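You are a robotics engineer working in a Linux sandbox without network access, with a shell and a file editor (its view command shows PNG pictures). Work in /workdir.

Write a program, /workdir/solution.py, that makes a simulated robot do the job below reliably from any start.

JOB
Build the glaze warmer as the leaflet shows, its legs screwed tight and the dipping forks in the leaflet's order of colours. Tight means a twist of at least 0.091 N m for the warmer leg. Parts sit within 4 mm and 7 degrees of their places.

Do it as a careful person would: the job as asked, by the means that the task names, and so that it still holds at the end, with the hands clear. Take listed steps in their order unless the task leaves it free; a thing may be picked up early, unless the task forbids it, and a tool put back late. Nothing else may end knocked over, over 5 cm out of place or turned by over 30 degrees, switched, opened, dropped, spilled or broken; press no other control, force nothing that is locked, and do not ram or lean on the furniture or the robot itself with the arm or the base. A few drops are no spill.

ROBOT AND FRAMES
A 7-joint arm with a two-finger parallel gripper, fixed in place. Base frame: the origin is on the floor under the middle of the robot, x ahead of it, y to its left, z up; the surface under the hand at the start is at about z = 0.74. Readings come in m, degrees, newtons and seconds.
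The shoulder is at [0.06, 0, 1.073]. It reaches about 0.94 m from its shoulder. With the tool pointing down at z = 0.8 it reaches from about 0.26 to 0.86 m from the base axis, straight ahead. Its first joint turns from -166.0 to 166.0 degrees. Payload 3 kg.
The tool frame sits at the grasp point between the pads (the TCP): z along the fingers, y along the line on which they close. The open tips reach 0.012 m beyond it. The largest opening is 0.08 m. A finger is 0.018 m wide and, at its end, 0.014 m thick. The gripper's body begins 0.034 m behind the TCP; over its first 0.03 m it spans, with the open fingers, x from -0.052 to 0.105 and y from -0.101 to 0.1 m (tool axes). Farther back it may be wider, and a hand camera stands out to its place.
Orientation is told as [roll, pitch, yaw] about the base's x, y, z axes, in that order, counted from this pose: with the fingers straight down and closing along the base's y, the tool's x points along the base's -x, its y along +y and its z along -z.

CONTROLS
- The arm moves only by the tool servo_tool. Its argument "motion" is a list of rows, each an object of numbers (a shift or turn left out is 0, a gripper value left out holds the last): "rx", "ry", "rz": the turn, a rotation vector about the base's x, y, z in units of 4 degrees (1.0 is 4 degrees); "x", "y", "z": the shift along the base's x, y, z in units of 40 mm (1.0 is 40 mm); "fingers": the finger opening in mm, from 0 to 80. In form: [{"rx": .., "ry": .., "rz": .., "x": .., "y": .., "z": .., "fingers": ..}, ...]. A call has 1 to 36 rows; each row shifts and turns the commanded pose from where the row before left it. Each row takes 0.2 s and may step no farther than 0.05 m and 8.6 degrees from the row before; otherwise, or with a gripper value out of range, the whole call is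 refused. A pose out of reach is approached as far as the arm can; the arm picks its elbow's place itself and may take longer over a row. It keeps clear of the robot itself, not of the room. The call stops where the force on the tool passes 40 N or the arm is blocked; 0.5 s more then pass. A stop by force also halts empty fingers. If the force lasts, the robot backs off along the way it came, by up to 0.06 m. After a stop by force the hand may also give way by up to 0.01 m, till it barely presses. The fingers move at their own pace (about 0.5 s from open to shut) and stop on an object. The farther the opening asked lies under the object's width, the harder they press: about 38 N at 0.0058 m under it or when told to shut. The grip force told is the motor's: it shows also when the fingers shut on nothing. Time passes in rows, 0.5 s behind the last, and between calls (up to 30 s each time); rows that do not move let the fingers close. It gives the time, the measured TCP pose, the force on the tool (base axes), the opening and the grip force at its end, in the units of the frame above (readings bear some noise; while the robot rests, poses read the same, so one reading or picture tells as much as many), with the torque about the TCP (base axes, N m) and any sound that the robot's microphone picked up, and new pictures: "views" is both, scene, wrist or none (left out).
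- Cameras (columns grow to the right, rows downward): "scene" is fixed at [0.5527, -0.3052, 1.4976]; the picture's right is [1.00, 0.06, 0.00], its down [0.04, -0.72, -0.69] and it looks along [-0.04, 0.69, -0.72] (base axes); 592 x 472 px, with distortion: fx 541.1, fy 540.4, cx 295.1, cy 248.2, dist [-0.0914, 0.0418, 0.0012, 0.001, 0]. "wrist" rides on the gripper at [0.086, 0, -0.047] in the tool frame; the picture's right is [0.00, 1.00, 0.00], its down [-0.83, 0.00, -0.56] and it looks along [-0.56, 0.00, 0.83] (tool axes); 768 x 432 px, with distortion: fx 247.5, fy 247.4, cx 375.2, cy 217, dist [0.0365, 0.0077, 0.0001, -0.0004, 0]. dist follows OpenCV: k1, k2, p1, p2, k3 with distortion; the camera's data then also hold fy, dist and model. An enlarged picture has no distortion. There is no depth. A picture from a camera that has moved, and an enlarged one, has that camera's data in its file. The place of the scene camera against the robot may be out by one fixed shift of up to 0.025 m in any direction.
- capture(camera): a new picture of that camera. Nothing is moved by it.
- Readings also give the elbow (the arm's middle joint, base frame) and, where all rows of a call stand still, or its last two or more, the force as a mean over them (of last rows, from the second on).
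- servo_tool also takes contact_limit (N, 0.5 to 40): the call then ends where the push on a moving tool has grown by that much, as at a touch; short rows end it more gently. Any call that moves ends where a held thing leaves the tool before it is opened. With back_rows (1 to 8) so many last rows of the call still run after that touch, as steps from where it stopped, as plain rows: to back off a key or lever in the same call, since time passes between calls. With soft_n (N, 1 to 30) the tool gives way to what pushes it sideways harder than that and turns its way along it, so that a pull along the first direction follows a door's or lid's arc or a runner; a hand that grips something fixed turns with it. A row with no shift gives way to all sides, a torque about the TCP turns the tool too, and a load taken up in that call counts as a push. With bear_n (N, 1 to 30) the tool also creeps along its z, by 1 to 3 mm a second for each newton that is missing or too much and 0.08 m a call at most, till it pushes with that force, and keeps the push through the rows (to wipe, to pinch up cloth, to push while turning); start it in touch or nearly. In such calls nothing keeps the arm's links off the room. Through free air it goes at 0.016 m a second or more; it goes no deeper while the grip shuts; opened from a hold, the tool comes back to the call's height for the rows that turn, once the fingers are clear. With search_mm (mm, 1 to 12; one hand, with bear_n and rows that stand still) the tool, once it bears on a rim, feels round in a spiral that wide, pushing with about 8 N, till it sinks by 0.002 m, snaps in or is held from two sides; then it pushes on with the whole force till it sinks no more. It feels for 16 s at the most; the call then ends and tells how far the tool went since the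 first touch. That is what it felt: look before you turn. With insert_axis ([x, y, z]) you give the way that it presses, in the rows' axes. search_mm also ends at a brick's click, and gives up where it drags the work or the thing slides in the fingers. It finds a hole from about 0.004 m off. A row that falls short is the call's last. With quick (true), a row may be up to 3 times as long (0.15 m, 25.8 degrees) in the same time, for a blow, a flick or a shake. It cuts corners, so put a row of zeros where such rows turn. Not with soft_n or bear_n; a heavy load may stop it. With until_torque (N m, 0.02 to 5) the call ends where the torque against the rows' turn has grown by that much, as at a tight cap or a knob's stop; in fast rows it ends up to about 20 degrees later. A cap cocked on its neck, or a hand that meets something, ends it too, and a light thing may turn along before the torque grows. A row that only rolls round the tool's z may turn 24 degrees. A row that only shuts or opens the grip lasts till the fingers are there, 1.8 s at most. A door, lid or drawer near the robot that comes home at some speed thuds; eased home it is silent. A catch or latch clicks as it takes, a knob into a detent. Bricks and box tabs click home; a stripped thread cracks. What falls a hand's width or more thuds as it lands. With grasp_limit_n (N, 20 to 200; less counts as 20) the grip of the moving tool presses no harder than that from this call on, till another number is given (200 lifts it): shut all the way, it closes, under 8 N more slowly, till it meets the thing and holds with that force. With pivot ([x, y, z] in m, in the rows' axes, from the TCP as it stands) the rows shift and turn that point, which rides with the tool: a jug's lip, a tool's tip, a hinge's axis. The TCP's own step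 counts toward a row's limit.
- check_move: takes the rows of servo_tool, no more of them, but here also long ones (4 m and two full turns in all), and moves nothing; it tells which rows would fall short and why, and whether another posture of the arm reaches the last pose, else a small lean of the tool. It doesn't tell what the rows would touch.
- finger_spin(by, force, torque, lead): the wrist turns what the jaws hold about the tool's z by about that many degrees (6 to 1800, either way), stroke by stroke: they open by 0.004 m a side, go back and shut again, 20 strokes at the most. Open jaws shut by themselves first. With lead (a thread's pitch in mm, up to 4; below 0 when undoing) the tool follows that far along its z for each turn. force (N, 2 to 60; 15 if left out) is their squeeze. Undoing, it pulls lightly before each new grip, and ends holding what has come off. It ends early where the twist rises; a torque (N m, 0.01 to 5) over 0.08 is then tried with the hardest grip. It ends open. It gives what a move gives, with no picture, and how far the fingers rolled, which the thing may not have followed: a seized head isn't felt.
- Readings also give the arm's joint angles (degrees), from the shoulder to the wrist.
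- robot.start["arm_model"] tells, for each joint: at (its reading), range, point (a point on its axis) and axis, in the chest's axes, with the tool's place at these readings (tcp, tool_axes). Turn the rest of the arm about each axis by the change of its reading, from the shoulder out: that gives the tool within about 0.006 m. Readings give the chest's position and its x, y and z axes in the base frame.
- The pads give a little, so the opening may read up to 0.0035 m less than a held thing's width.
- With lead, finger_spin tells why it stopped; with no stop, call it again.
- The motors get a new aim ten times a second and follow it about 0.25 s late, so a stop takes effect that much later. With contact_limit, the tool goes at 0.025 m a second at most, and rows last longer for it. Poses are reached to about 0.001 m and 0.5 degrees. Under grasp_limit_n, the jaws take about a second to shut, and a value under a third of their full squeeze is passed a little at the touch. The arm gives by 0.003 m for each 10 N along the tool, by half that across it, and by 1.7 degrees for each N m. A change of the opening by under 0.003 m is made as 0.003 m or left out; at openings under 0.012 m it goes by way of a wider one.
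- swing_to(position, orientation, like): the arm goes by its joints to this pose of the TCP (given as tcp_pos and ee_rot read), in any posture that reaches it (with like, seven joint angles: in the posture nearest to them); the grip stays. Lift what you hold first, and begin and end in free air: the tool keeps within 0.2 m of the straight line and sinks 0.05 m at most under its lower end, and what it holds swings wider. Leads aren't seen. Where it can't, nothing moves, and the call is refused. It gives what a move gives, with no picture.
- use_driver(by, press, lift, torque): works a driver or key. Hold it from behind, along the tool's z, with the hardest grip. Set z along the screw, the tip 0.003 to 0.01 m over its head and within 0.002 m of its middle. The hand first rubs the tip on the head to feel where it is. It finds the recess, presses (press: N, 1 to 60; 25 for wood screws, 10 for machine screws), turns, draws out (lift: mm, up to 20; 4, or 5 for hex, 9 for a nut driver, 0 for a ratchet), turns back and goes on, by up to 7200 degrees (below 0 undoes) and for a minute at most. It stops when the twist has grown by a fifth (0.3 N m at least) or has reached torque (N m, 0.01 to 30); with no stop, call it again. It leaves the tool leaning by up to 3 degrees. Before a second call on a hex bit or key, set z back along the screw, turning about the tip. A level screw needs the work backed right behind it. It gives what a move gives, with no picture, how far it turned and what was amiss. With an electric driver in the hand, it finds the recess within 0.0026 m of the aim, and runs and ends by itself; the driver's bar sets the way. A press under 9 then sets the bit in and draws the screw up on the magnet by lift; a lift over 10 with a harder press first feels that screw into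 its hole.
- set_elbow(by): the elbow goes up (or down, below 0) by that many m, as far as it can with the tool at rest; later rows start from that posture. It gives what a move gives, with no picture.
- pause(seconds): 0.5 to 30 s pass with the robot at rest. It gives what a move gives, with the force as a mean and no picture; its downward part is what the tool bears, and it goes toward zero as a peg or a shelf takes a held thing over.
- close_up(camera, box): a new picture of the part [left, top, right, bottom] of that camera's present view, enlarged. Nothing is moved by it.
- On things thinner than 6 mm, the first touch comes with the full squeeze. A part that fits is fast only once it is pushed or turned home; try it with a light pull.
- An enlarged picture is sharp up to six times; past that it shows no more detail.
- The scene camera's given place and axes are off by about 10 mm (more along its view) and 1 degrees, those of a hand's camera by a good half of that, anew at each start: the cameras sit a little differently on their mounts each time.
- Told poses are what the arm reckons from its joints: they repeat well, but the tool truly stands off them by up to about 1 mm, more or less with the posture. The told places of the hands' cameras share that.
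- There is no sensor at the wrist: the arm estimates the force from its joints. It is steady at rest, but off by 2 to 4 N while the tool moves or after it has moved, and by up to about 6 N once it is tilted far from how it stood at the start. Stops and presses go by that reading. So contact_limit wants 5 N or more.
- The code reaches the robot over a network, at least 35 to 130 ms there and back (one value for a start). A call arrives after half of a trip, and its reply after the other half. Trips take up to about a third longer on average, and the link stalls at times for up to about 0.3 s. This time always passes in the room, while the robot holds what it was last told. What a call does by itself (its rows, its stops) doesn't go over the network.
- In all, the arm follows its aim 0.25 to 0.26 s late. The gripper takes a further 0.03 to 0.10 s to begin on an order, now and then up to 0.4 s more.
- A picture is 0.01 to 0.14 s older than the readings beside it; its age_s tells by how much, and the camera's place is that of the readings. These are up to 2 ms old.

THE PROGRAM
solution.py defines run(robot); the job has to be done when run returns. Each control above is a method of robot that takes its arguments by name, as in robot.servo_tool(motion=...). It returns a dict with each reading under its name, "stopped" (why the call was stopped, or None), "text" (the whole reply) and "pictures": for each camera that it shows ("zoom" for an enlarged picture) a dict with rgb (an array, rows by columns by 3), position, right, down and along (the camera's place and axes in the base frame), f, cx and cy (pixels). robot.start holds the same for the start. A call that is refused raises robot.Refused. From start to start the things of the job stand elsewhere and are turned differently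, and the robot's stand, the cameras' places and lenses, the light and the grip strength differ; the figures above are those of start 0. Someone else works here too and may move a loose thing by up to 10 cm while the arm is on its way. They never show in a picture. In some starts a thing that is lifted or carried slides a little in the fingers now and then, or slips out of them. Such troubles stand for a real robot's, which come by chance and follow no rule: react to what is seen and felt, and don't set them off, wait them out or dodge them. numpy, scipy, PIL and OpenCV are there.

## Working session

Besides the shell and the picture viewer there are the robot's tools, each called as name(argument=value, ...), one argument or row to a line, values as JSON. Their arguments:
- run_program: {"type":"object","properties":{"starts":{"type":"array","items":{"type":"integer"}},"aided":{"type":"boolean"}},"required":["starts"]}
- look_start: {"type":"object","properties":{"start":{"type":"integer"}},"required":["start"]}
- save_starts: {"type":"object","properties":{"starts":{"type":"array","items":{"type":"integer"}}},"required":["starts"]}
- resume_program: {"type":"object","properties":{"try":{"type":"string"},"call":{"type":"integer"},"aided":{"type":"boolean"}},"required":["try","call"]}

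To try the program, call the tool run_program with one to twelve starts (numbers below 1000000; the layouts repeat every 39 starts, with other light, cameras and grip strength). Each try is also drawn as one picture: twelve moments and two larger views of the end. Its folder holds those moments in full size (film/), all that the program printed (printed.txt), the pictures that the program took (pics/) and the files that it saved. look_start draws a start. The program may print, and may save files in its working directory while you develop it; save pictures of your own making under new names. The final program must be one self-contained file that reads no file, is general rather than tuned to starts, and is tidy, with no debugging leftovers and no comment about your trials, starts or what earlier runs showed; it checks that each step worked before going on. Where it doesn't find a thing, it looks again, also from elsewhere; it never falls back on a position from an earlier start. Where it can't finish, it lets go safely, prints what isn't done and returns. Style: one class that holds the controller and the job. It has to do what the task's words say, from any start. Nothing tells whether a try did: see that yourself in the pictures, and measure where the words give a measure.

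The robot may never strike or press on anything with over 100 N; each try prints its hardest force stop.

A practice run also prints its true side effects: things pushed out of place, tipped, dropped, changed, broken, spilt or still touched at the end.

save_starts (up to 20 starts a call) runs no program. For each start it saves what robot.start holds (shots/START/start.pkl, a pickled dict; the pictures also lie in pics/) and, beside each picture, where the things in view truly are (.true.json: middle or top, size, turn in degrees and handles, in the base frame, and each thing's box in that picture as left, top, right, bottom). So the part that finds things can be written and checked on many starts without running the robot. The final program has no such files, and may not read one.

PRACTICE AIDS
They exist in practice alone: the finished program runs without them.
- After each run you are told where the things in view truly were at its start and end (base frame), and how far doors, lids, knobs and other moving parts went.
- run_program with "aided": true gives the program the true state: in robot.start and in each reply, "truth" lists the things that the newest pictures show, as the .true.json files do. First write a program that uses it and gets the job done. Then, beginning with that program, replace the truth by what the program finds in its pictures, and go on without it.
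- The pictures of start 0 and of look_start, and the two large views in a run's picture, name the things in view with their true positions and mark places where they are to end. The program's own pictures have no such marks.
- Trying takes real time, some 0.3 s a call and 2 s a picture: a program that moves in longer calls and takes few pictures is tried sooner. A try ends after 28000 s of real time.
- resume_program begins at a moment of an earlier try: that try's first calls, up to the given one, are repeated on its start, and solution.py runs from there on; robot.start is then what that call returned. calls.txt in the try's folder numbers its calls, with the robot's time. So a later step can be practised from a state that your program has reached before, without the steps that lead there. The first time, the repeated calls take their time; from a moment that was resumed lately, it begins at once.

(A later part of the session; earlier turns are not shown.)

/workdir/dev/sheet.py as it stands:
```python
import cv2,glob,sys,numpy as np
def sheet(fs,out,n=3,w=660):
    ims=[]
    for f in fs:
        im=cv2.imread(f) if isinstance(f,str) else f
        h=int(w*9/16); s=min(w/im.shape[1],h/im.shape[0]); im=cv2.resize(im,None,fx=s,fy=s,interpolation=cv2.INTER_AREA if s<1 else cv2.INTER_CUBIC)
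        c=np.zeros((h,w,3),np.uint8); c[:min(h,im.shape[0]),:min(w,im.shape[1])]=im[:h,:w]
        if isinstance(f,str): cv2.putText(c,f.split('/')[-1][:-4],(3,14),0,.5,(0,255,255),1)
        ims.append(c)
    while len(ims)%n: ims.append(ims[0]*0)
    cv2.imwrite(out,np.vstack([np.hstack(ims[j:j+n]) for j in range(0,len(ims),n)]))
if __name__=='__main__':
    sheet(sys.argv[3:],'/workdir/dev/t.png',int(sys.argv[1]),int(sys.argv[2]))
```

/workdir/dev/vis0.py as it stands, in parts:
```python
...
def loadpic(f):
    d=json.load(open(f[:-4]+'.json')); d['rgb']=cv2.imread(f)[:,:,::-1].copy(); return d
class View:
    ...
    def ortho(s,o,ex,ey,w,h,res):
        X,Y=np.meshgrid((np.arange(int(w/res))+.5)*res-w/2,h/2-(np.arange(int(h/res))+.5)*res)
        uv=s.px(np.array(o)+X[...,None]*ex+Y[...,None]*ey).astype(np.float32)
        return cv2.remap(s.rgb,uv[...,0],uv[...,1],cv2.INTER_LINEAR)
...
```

View /workdir/dev/t.png

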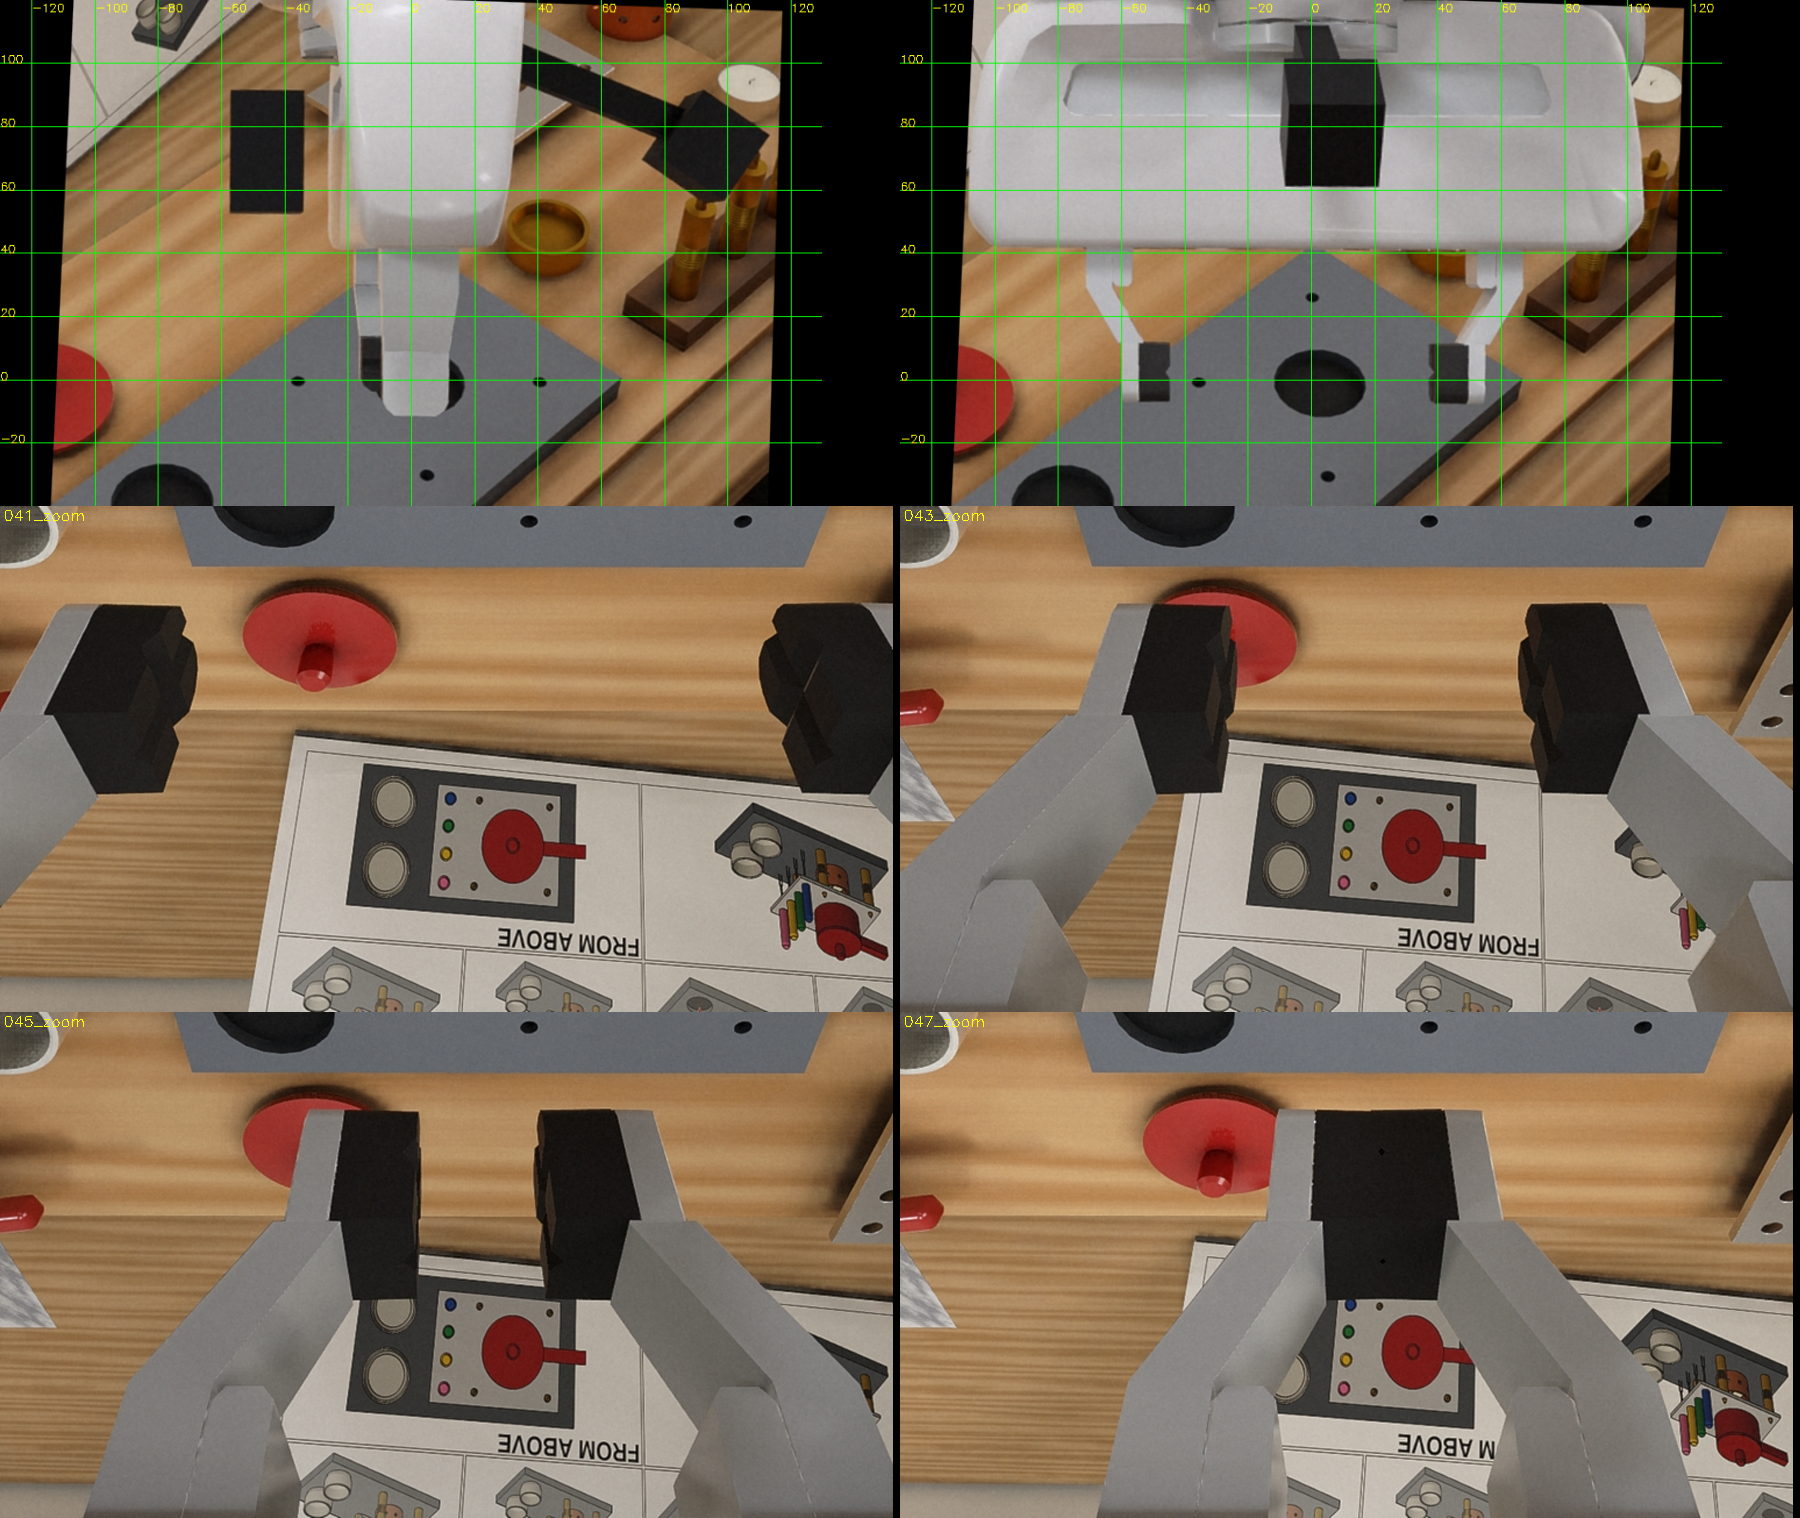

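```bash
cd /workdir; cat > dev/truth.py <<'E'
import json,numpy as np
def truth(i):
    T={}
    for c in ('scene','wrist'):
        for t in json.load(open(f'/workdir/shots/{i%39}/pics/000_{c}.true.json'))['things']:
            T[(t['name'],tuple(t['centre']))]=t
    return list(T.values())
E
cd dev; python3 - <<'E'
from truth import *
for i in range(39):
    s=f'{i:2d}'
    for t in truth(i):
        c=np.array(t['centre'][:2]); n=t['name']
        if n=='glaze pot':
            a=np.radians(t['yaw']); c=c+.0255*np.array([np.cos(a),np.sin(a)])
        r=np.hypot(c[0]-.06,c[1])
        if r>.76: s+=f" {n.split()[-1]} {r:.3f} z{t['foot_top_z'][0]}"+(f" h{(t['yaw']+180-np.degrees(np.arctan2(c[1],c[0]-.06))+180)%360-180:.0f}" if n=='glaze pot' else '')
        if t['tilt']: s+=f" TILT {n} {t['tilt']}"
    print(s,end=' | ')
E
cd /workdir; cat > dev/lib0.py <<'E'
import numpy as np, cv2, time
from scipy.spatial.transform import Rotation as Rot
R0=np.diag([-1.,1,-1])
def tool_R(yaw,pitch=0,roll=0):
    return Rot.from_euler('xyz',[roll,pitch,yaw],degrees=True).as_matrix()@R0
class Arm:
    def __init__(s,robot):
        s.robot=robot; s.take(robot.start); s.sync()
    def sync(s):
        s.cp=s.p.copy(); e=s.e.copy()
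        az=np.degrees(np.arctan2(s.p[1],s.p[0]-.06)); g=az-s.r['joint angles'][6]; e[2]=g+((e[2]-g+180)%360-180); s.ce=e
    def take(s,r):
        s.r=r
        if 'tcp_pos' in r:
            s.p=np.array(r['tcp_pos']); s.e=np.array(r['ee_rot']); s.R=tool_R(s.e[2],s.e[1],s.e[0])
        return r
    def move(s,p,yaw=None,pitch=0,roll=0,fingers=None,step=0.04,**kw):
        p=np.array(p,float); e0=s.ce.copy(); e1=e0 if yaw is None else np.array([roll,pitch,yaw],float)
        n=int(max(1,np.ceil(np.linalg.norm(p-s.cp)/step),np.ceil(np.abs(e1-e0).sum()/8)))
        rows=[];Rp=tool_R(e0[2],e0[1],e0[0])
        for i in range(1,n+1):
            e=e0+(e1-e0)*i/n; R=tool_R(e[2],e[1],e[0]); rv=Rot.from_matrix(R@Rp.T).as_rotvec(degrees=True)/4; Rp=R
            d=(p-s.cp)/n/0.04
            row=dict(x=d[0],y=d[1],z=d[2],rx=rv[0],ry=rv[1],rz=rv[2])
            if fingers is not None: row['fingers']=fingers
            rows.append({k:float(v) for k,v in row.items()})
        for i in range(0,n,36):
            r=s.take(s.robot.servo_tool(motion=rows[i:i+36],**kw))
        s.cp=p; s.ce=e1
        if r['stopped']: s.sync()
        print('move',np.round(p,4),e1,'->',np.round((s.p-p)*1000,1),s.e,r['stopped'],r['force'],r['gripper_width'])
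        return r
    def grip(s,w,**kw):
        r=s.take(s.robot.servo_tool(motion=[dict(fingers=w)],**kw)); print('grip',w,r['gripper_width'],r['finger_force'],r['force'],r['stopped']); return r
    def look(s,target,dist,yaw,pitch=0):
        R=tool_R(yaw,pitch); cam=np.array(target)-dist*(R@[-.56,0,.828])
        return s.move(cam-R@[.086,0,-.047],yaw,pitch)
    def zoom(s,k,cy=217):
        w,h=768/k,432/k
        return s.robot.close_up(camera='wrist',box=[int(375-w/2),int(cy-h/2),int(375+w/2),int(cy+h/2)])
E
cat dev/lib0.py > solution.py; cat >> solution.py <<'E'
def run(robot):
    a=Arm(robot)
    sc=robot.start['pictures']['scene']
    def shot():
        q=a.p+0.02*a.R[:,2]-sc['position']; u=sc['cx']+sc['f']*(q@sc['right'])/(q@sc['along']); v=sc['cy']+sc['f']*(q@sc['down'])/(q@sc['along'])
        robot.close_up(camera='scene',box=[int(u-62),int(v-50),int(u+62),int(v+50)]); print('POSE',a.p.tolist(),a.e.tolist())
    off=np.array([-.001,-.0013,0])
    pot=np.array([.795,.229,.786])+.0255*np.array([np.cos(np.radians(-35)),np.sin(np.radians(-35)),0])
    for name,p,yaw,w in [('leg',[.285,.451,.815],45,40),('fork',[.603,.133,.85],45,40),('holder',[.382,.467,.764],135,60),('cup',[.746,.124,.775],45,70),('lid',[.651,.349,.776],45,40),('pot',pot,-35,80),('tea',[.247,.596,.764],45,55),('screen',[.304,.683,.774],45,70)]:
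        print(name); p=np.array(p)+off
        a.move([*p[:2],.95],yaw,fingers=w); a.move(p+[0,0,.04]); a.move(p,contact_limit=8)
        a.grip(0); a.move([*p[:2],.95]); 
        a.move([.5,.1,1.05],0); a.zoom(2,300)
        a.move([.5,.1,1.05],90,44,0); shot()
        a.move([.5,.1,1.05],0)
        a.move([*p[:2],.95],yaw); a.move(p+[0,0,.07]); a.move(p,contact_limit=8); a.grip(w); a.move([*p[:2],.95])
E
```

```text
 0 pot 0.786 z0.75 h129 |  1 holder 0.761 z0.75 pot 0.785 z0.75 h101 cup 0.816 z0.75 |  2 pot 0.816 z0.75 h-144 cup 0.775 z0.75 |  3 screen 0.773 z0.75 pot 0.829 z0.75 h119 |  4 screen 0.763 z0.75 |  5 plate 0.806 z0.764 pot 0.828 z0.75 h-81 cup 0.866 z0.75 |  6 pot 0.831 z0.75 h-168 |  7 pot 0.767 z0.75 h84 |  8 pot 0.770 z0.75 h-61 |  9 holder 0.778 z0.75 tealight 0.844 z0.75 plate 0.822 z0.764 pot 0.864 z0.75 h-169 lid 0.788 z0.75 | 10 | 11 plate 0.787 z0.764 pot 0.885 z0.75 h-42 lid 0.778 z0.75 | 12 screen 0.828 z0.75 plate 0.817 z0.764 pot 0.830 z0.75 h89 lid 0.794 z0.75 | 13 holder 0.794 z0.75 pot 0.832 z0.75 h130 | 14 pot 0.776 z0.75 h32 | 15 | 16 | 17 | 18 pot 0.802 z0.75 h100 | 19 screen 0.784 z0.75 pot 0.793 z0.75 h-112 | 20 | 21 pot 0.869 z0.75 h131 | 22 screen 0.780 z0.75 plate 0.817 z0.764 pot 0.829 z0.75 h143 lid 0.781 z0.75 | 23 pot 0.854 z0.75 h122 | 24 | 25 | 26 | 27 tealight 0.833 z0.75 plate 0.802 z0.764 pot 0.871 z0.75 h-54 lid 0.783 z0.75 cup 0.762 z0.75 cup 0.776 z0.75 | 28 plate 0.772 z0.764 pot 0.825 z0.75 h109 | 29 pot 0.877 z0.75 h109 | 30 cup 0.866 z0.75 | 31 screen 0.782 z0.75 plate 0.817 z0.764 pot 0.817 z0.75 h-104 lid 0.793 z0.75 | 32 plate 0.776 z0.764 pot 0.846 z0.75 h-96 lid 0.762 z0.75 cup 0.786 z0.75 | 33 screen 0.818 z0.75 plate 0.816 z0.764 pot 0.856 z0.75 h-51 lid 0.766 z0.75 cup 0.775 z0.75 | 34 | 35 pot 0.771 z0.75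 h126 | 36 plate 0.799 z0.764 pot 0.866 z0.75 h-89 lid 0.816 z0.75 cup 0.799 z0.75 | 37 pot 0.893 z0.75 h100 | 38 plate 0.786 z0.764 pot 0.872 z0.75 h-73 lid 0.793 z0.75 cup 0.827 z0.75 | 
```

run_program(
  starts=[0],
)

```text
start 0: the program ran to its end; ended at 247 s after 120 calls; force stops 0; side effects: none; picture: runs/007_start0/film.png
truly, at the start (base frame, m): warmer base middle [0.499, 0.315, 0.758], turned -45.0 degrees; candle holder middle [0.382, 0.467, 0.759], turned -45.0 degrees; tealight middle [0.247, 0.596, 0.758], turned 162.0 degrees; wind screen middle [0.304, 0.683, 0.766], turned 21.0 degrees; top plate middle [0.419, 0.593, 0.766], turned -45.0 degrees; glaze pot middle [0.795, 0.229, 0.775], turned -35.0 degrees; glaze pot lid middle [0.651, 0.349, 0.765], turned 73.0 degrees; dip cup middle [0.652, 0.195, 0.767], turned -74.0 degrees; dip cup middle [0.746, 0.124, 0.767], turned -45.0 degrees; blue dipping fork middle [0.666, 0.069, 0.811], turned -45.0 degrees; green dipping fork middle [0.603, 0.133, 0.811], turned -45.0 degrees; yellow dipping fork middle [0.698, 0.037, 0.811], turned -45.0 degrees; pink dipping fork middle [0.635, 0.101, 0.811], turned -45.0 degrees; warmer leg middle [0.221, 0.514, 0.798], turned -45.0 degrees; warmer leg middle [0.253, 0.483, 0.798], turned -45.0 degrees; warmer leg middle [0.285, 0.451, 0.798], turned -45.0 degrees
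truly, at the end (base frame, m): warmer base middle [0.499, 0.315, 0.758], turned -45.0 degrees; candle holder middle [0.382, 0.467, 0.759], turned -45.0 degrees; tealight middle [0.247, 0.595, 0.758], turned 163.0 degrees; wind screen middle [0.304, 0.683, 0.766], turned 21.0 degrees; top plate middle [0.419, 0.593, 0.766], turned -45.0 degrees; glaze pot middle [0.794, 0.228, 0.775], turned -35.0 degrees; glaze pot lid middle [0.651, 0.349, 0.765], turned 73.0 degrees; dip cup middle [0.652, 0.195, 0.767], turned -74.0 degrees; dip cup middle [0.82, 0.126, 0.767], turned -46.0 degrees; blue dipping fork middle [0.666, 0.07, 0.811], turned -45.0 degrees; green dipping fork middle [0.602, 0.133, 0.811], turned -45.0 degrees; yellow dipping fork middle [0.698, 0.037, 0.811], turned -45.0 degrees; pink dipping fork middle [0.634, 0.101, 0.811], turned -45.0 degrees; warmer leg middle [0.221, 0.514, 0.798], turned -45.0 degrees; warmer leg middle [0.253, 0.483, 0.798], turned -45.0 degrees; warmer leg middle [0.285, 0.451, 0.798], turned -45.0 degrees
, 2.2, -1.0] 0.055
move [0.246  0.5947 0.804 ] [ 0.  0. 45.] -> [ 0.1 -0.8  0.3] [-0.3  0.  44.9] None [0.9, 0.4, 0.7] 0.055
move [0.246  0.5947 0.764 ] [ 0.  0. 45.] -> [ 0.2 -1.2 -0.1] [-0.3  0.  44.9] None [-0.5, 0.2, 0.4] 0.055
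grip 0 0.0363 38.2 [-0.4, 0.2, 0.2] None
move [0.246  0.5947 0.95  ] [ 0.  0. 45.] -> [ 0.  -2.  -0.3] [-0.3  0.  44.8] None [1.3, -0.5, -2.6] 0.0363
move [0.5  0.1  1.05] [0. 0. 0.] -> [-0.7 -1.   0.3] [-0.4  0.3 -0.1] None [-0.3, -0.1, -2.9] 0.0363
move [0.5  0.1  1.05] [ 0. 44. 90.] -> [-0.7 -1.9  0.6] [-0.5 44.  89.9] None [0.1, 0.8, 0.2] 0.0363
POSE [0.4993, 0.0981, 1.0506] [-0.5, 44.0, 89.9]
move [0.5  0.1  1.05] [0. 0. 0.] -> [-0.1 -2.3  1. ] [-0.1 -0.1  0.3] None [0.3, 2.0, -0.2] 0.0363
move [0.246  0.5947 0.95  ] [ 0.  0. 45.] -> [-0.3 -1.  -0.3] [-0.3  0.1 45.3] None [0.5, 0.3, -0.6] 0.0363
move [0.246  0.5947 0.834 ] [ 0.  0. 45.] -> [ 0.3 -1.3 -0. ] [-0.2  0.1 45.2] None [1.2, -0.6, -1.5] 0.0363
move [0.246  0.5947 0.764 ] [ 0.  0. 45.] -> [-0.5 -1.9  0.3] [-0.2  0.1 45.2] None [0.9, 0.0, 0.2] 0.0363
grip 55 0.0554 0.0 [1.0, 0.1, 0.2] None
move [0.246  0.5947 0.95  ] [ 0.  0. 45.] -> [-0.4 -1.9  0.1] [-0.2  0.1 45.2] None [1.6, 1.4, -0.1] 0.0554
screen
move [0.303  0.6817 0.95  ] [ 0.  0. 45.] -> [ 0.2 -1.7  0.4] [-0.3  0.3 45.2] None [1.5, 0.7, 0.1] 0.0704
move [0.303  0.6817 0.814 ] [ 0.  0. 45.] -> [ 0.4 -1.   0.2] [-0.2  0.1 45.2] None [1.1, 1.6, 0.3] 0.0704
move [0.303  0.6817 0.774 ] [ 0.  0. 45.] -> [ 0. -2.  0.] [-0.2  0.1 45.2] None [0.5, 0.9, 0.2] 0.0704
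grip 0 0.0539 38.1 [0.5, 0.6, 0.0] None
move [0.303  0.6817 0.95  ] [ 0.  0. 45.] -> [-0.6 -1.7 -0.3] [-0.3  0.1 45.2] None [0.5, -0.1, -0.9] 0.0539
move [0.5  0.1  1.05] [0. 0. 0.] -> [-0.4 -2.5  0.5] [-0.3  0.1  0.1] None [0.2, 0.7, -1.3] 0.0539
move [0.5  0.1  1.05] [ 0. 44. 90.] -> [-0.2 -2.   0.7] [-0.3 44.  90.1] None [1.8, -0.5, -0.3] 0.0539
POSE [0.4998, 0.098, 1.0507] [-0.3, 44.0, 90.1]
move [0.5  0.1  1.05] [0. 0. 0.] -> [-0.8 -2.1  0.6] [-0.3  0.1  0.2] None [0.7, 1.9, -0.2] 0.0539
move [0.303  0.6817 0.95  ] [ 0.  0. 45.] -> [-0.7 -1.7  0.5] [-0.3  0.3 45. ] None [1.1, 1.1, -0.6] 0.0539
move [0.303  0.6817 0.844 ] [ 0.  0. 45.] -> [ 0.4 -1.6  0.2] [-0.1  0.1 45. ] None [-0.7, 0.5, -1.5] 0.0539
move [0.303  0.6817 0.774 ] [ 0.  0. 45.] -> [ 0.1 -1.8  0. ] [-0.2  0.1 45. ] None [-0.8, 0.7, -1.3] 0.0539
grip 70 0.07 0.0 [-0.9, 0.6, -1.2] None
move [0.303  0.6817 0.95  ] [ 0.  0. 45.] -> [-0.6 -1.7  0. ] [-0.1  0.1 45. ] None [1.3, -1.9, -0.9] 0.07
```

```bash
cd /workdir; grep -v "None \[" runs/007_start0/printed.txt | cut -c1-200 | grep -v POSE; sed -n '/^cup/,/^lid/p' runs/007_start0/printed.txt; cd dev; cat > m2.py <<'E'
from vis0 import *
from sheet import sheet
D='/workdir/runs/007_start0/pics/'
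fs=sorted(glob.glob(D+'*zoom.png'))
poses=[eval(l[5:].replace('] [','],[')) for l in open(D+'../printed.txt') if l.startswith('POSE')]
out=[]
for f,(p,e) in zip(fs[1::2],poses):
    v=View(loadpic(f)); R=Rot.from_euler('xyz',e,degrees=True).as_matrix()@np.diag([-1,1,-1])
    im=v.ortho(np.array(p)+.035*R[:,2]-.003*R[:,1],R[:,1],-R[:,2],.10,.13,.0002)[:,:,::-1].copy()
    for k in range(-4,5):
        x=int((k*.01+.05)/.0002); cv2.line(im,(x,0),(x,15),(0,255,0),1); cv2.line(im,(x,635),(x,650),(0,255,0),1)
    for k in range(-2,10):
        y=int((.03+k*.01)/.0002); cv2.line(im,(0,y),(30,y),(0,255,0),1);cv2.line(im,(470,y),(500,y),(0,255,0),1); cv2.putText(im,str(k*10),(0,y),0,.4,(0,255,255))
    out.append(im)
cv2.imwrite('/workdir/dev/t.png',np.vstack([np.hstack(out[:4]),np.hstack(out[4:])]))
sheet(fs[0::2],'/workdir/dev/t2.png',3,640)
E
python3 m2.py
```

```text
leg
grip 0 0.0156 38.3 [0.6, 0.6, -1.2] None
grip 40 0.0396 0.0 [0.4, 1.5, -0.6] None
fork
grip 0 0.0128 37.4 [0.8, 0.7, -0.9] None
grip 40 0.0398 0.0 [0.8, -0.1, -1.3] None
holder
move [0.381  0.4657 0.764 ] [  0.   0. 135.] -> [-0.2 -0.3 38.3] [ 1.00e-01 -1.00e-01  1.35e+02] stopped in row 1: the force on the tool changed by as much as was asked; the commanded pose now lies on
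grip 0 0.0 29.8 [-0.7, 0.9, 0.2] None
move [0.381  0.4657 0.764 ] [  0.   0. 135.] -> [ 0.2  0.4 38.4] [1.00e-01 0.00e+00 1.35e+02] stopped in row 2: the force on the tool changed by as much as was asked; the commanded pose now lies on th
grip 60 0.0603 0.1 [-0.7, 1.5, -0.1] None
cup
grip 0 0.0 26.6 [0.2, 0.0, -0.3] None
grip 70 0.07 0.0 [0.1, -0.1, -0.1] None
lid
grip 0 0.0152 38.1 [0.3, -0.4, -0.5] None
grip 40 0.0403 0.0 [-0.6, 1.4, -0.7] None
pot
grip 0 0.0748 38.0 [0.3, -0.1, -0.6] None
grip 80 0.0801 0.1 [1.4, 0.4, 0.1] None
tea
grip 0 0.0363 38.2 [-0.4, 0.2, 0.2] None
grip 55 0.0554 0.0 [1.0, 0.1, 0.2] None
screen
grip 0 0.0539 38.1 [0.5, 0.6, 0.0] None
grip 70 0.07 0.0 [-0.9, 0.6, -1.2] None
cup
move [0.745  0.1227 0.95  ] [ 0.  0. 45.] -> [ 0.2 -0.1  0.5] [-0.2 -0.1 44.9] None [0.2, 1.0, -0.4] 0.0704
move [0.745  0.1227 0.815 ] [ 0.  0. 45.] -> [ 0.8 -1.   0.6] [-0.4 -0.1 45.1] None [0.2, 0.3, -0.2] 0.0704
move [0.745  0.1227 0.775 ] [ 0.  0. 45.] -> [ 0.1 -1.1  0.3] [-0.3 -0.1 45.1] None [0.1, 0.0, -0.4] 0.0704
grip 0 0.0 26.6 [0.2, 0.0, -0.3] None
move [0.745  0.1227 0.95  ] [ 0.  0. 45.] -> [-0.2 -1.1  0.3] [-0.3 -0.1 45.1] None [-0.2, 1.0, -1.4] 0.0
move [0.5  0.1  1.05] [0. 0. 0.] -> [ 0.  -0.2 -0.7] [-0.5 -0.1  0. ] None [0.2, 0.6, -0.2] 0.0
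move [0.5  0.1  1.05] [ 0. 44. 90.] -> [ 0.3 -0.2  0.3] [-0.2 43.9 90.1] None [1.9, -0.3, 0.8] 0.0
POSE [0.5003, 0.0998, 1.0503] [-0.2, 43.9, 90.1]
move [0.5  0.1  1.05] [0. 0. 0.] -> [0.2 0.2 0.4] [-0.3  0.2  0.2] None [-0.7, 0.2, -0.3] 0.0
move [0.745  0.1227 0.95  ] [ 0.  0. 45.] -> [ 0.1 -1.1  0.1] [-0.3  0.2 45.2] None [0.7, 1.7, 0.2] 0.0
move [0.745  0.1227 0.845 ] [ 0.  0. 45.] -> [ 0.4 -0.5  0.6] [-0.4  0.1 45. ] None [1.4, 0.0, -0.2] 0.0
move [0.745  0.1227 0.775 ] [ 0.  0. 45.] -> [ 0.  -0.5 -0.1] [-0.4  0.1 45.1] None [0.3, -0.3, 0.0] 0.0
grip 70 0.07 0.0 [0.1, -0.1, -0.1] None
move [0.745  0.1227 0.95  ] [ 0.  0. 45.] -> [-0.3 -0.2  0.4] [-0.3  0.  45.1] None [0.6, 0.5, -1.1] 0.07
lid
```

View /workdir/dev/t.png

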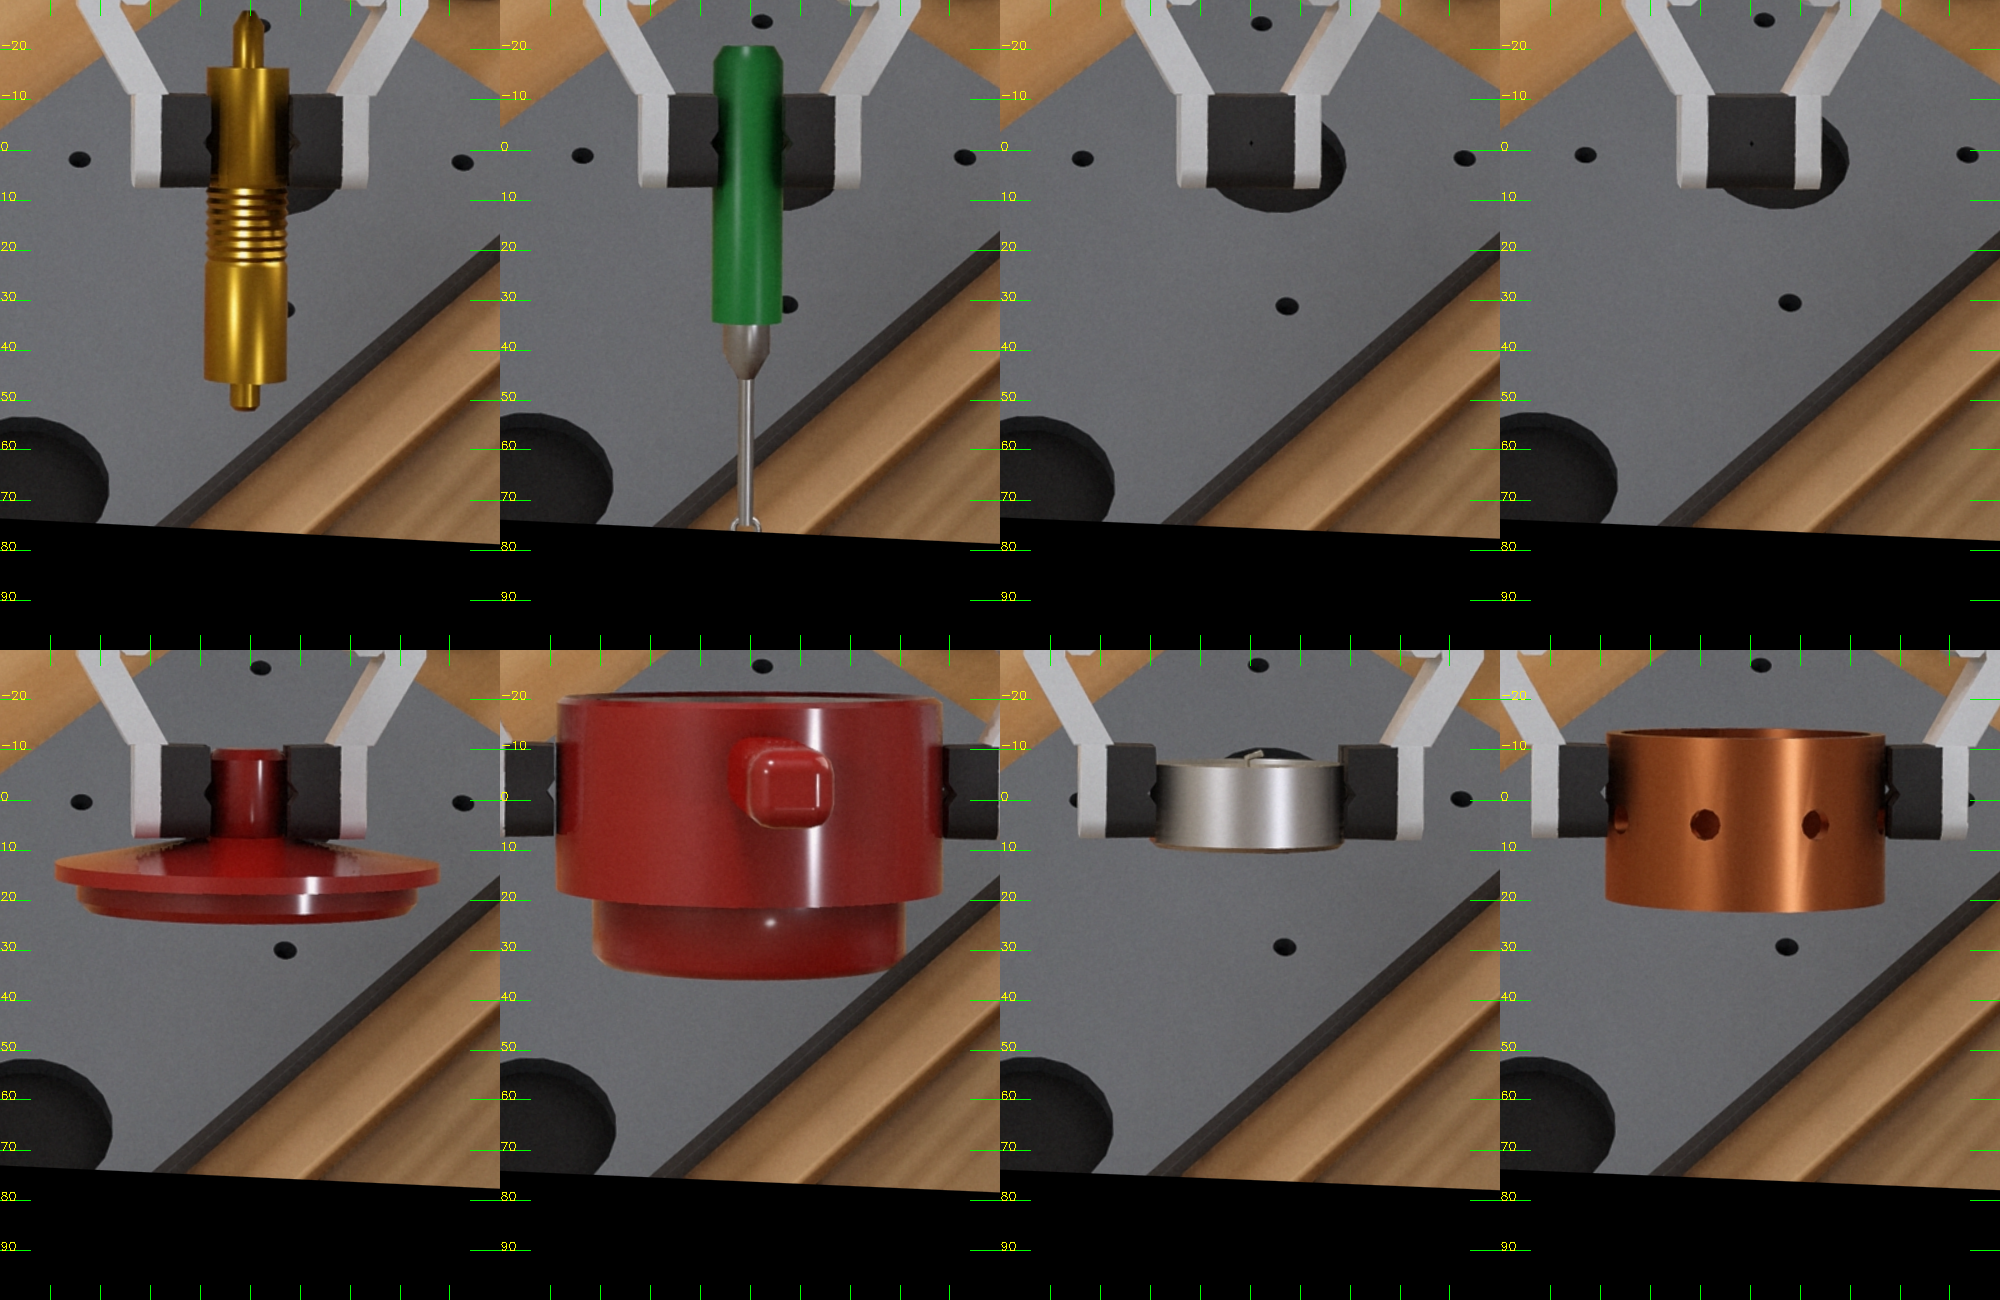

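View /workdir/dev/t2.png

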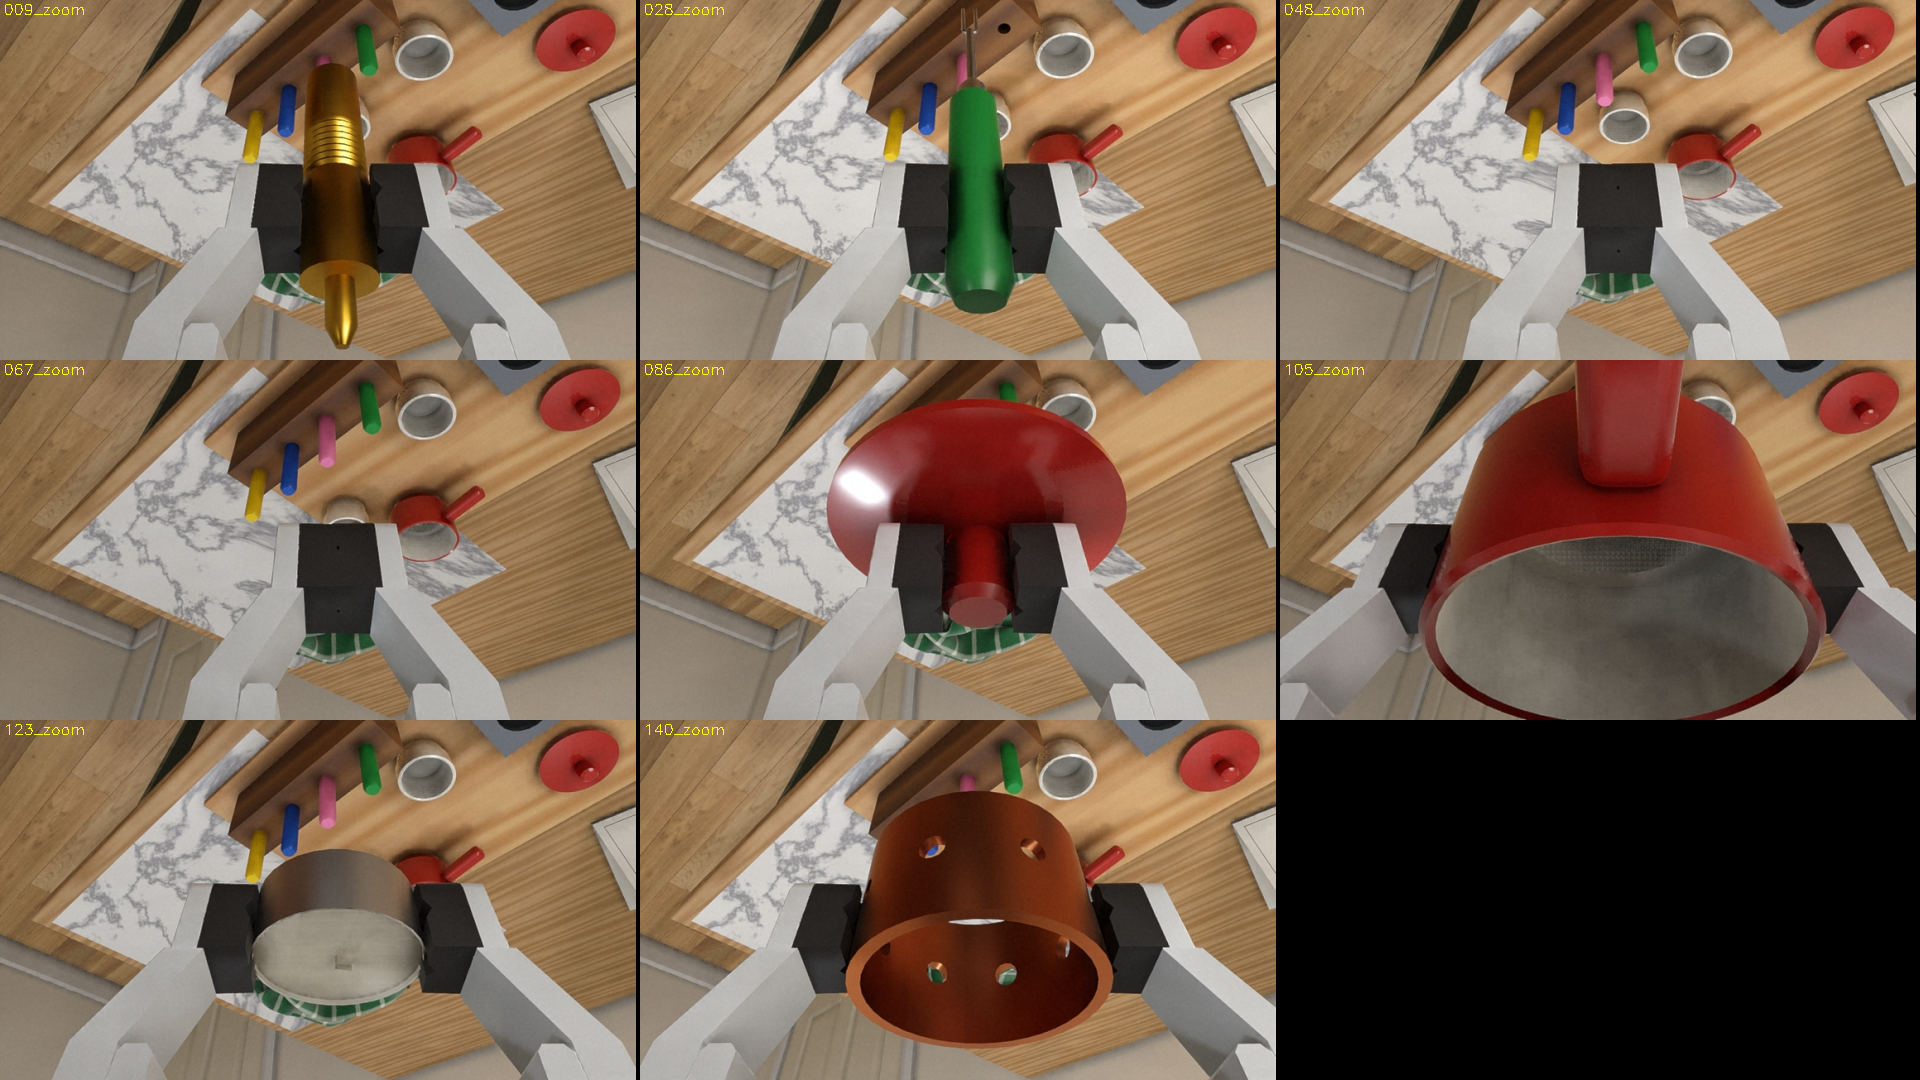

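```bash
cd /workdir; sed -i 's/p=np.array(p,float); e0=s.ce.copy()/s.sync(); p=np.array(p,float); e0=s.ce.copy()/' dev/lib0.py; cat dev/lib0.py > solution.py; cat >> solution.py <<'E'
def run(robot):
    a=Arm(robot)
    T=robot.start['truth']
    b=[t for t in T if t['name']=='warmer base'][0]; c=np.array([*b['centre'][:2],.766])
    az=np.degrees(np.arctan2(c[1],c[0]-.06)); out=b['yaw']+90
    out=az+(out-az+90)%180-90
    ey=np.array([np.cos(np.radians(out)),np.sin(np.radians(out)),0]); ex=np.array([ey[1],-ey[0],0])
    a.look(c,.28,out,30); a.zoom(2.3)
    a.look(c,.26,out,-5); a.zoom(2.2)
    a.look(c,.30,out-80,10); a.zoom(1.8)
    a.look(c,.30,out+100,10); a.zoom(1.8)
    for dx in (-.28,0,.28):
        a.move(c+dx*ex+0.0*ey+[0,0,.26],out); robot.close_up(camera='wrist',box=[115,5,635,297])
    a.move(c+[0,0,.24],out,-25); robot.capture(camera='wrist'); robot.close_up(camera='wrist',box=[215,110,535,290])
    if robot.start['tcp_pos'][0]==0.414:
        for t in T:
            if t['name'] in('candle holder','tealight','wind screen','glaze pot','glaze pot lid','green dipping fork') or t['centre'] in ([0.652, 0.195, 0.767],[0.285, 0.451, 0.798]):
                for yaw,pitch in((45,10),(0,-15)):
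                    a.look(t['centre'],.25,yaw,pitch); a.zoom(5 if 'pot'!=t['name'][-3:] else 3)
E
```

```text
(no output)
```

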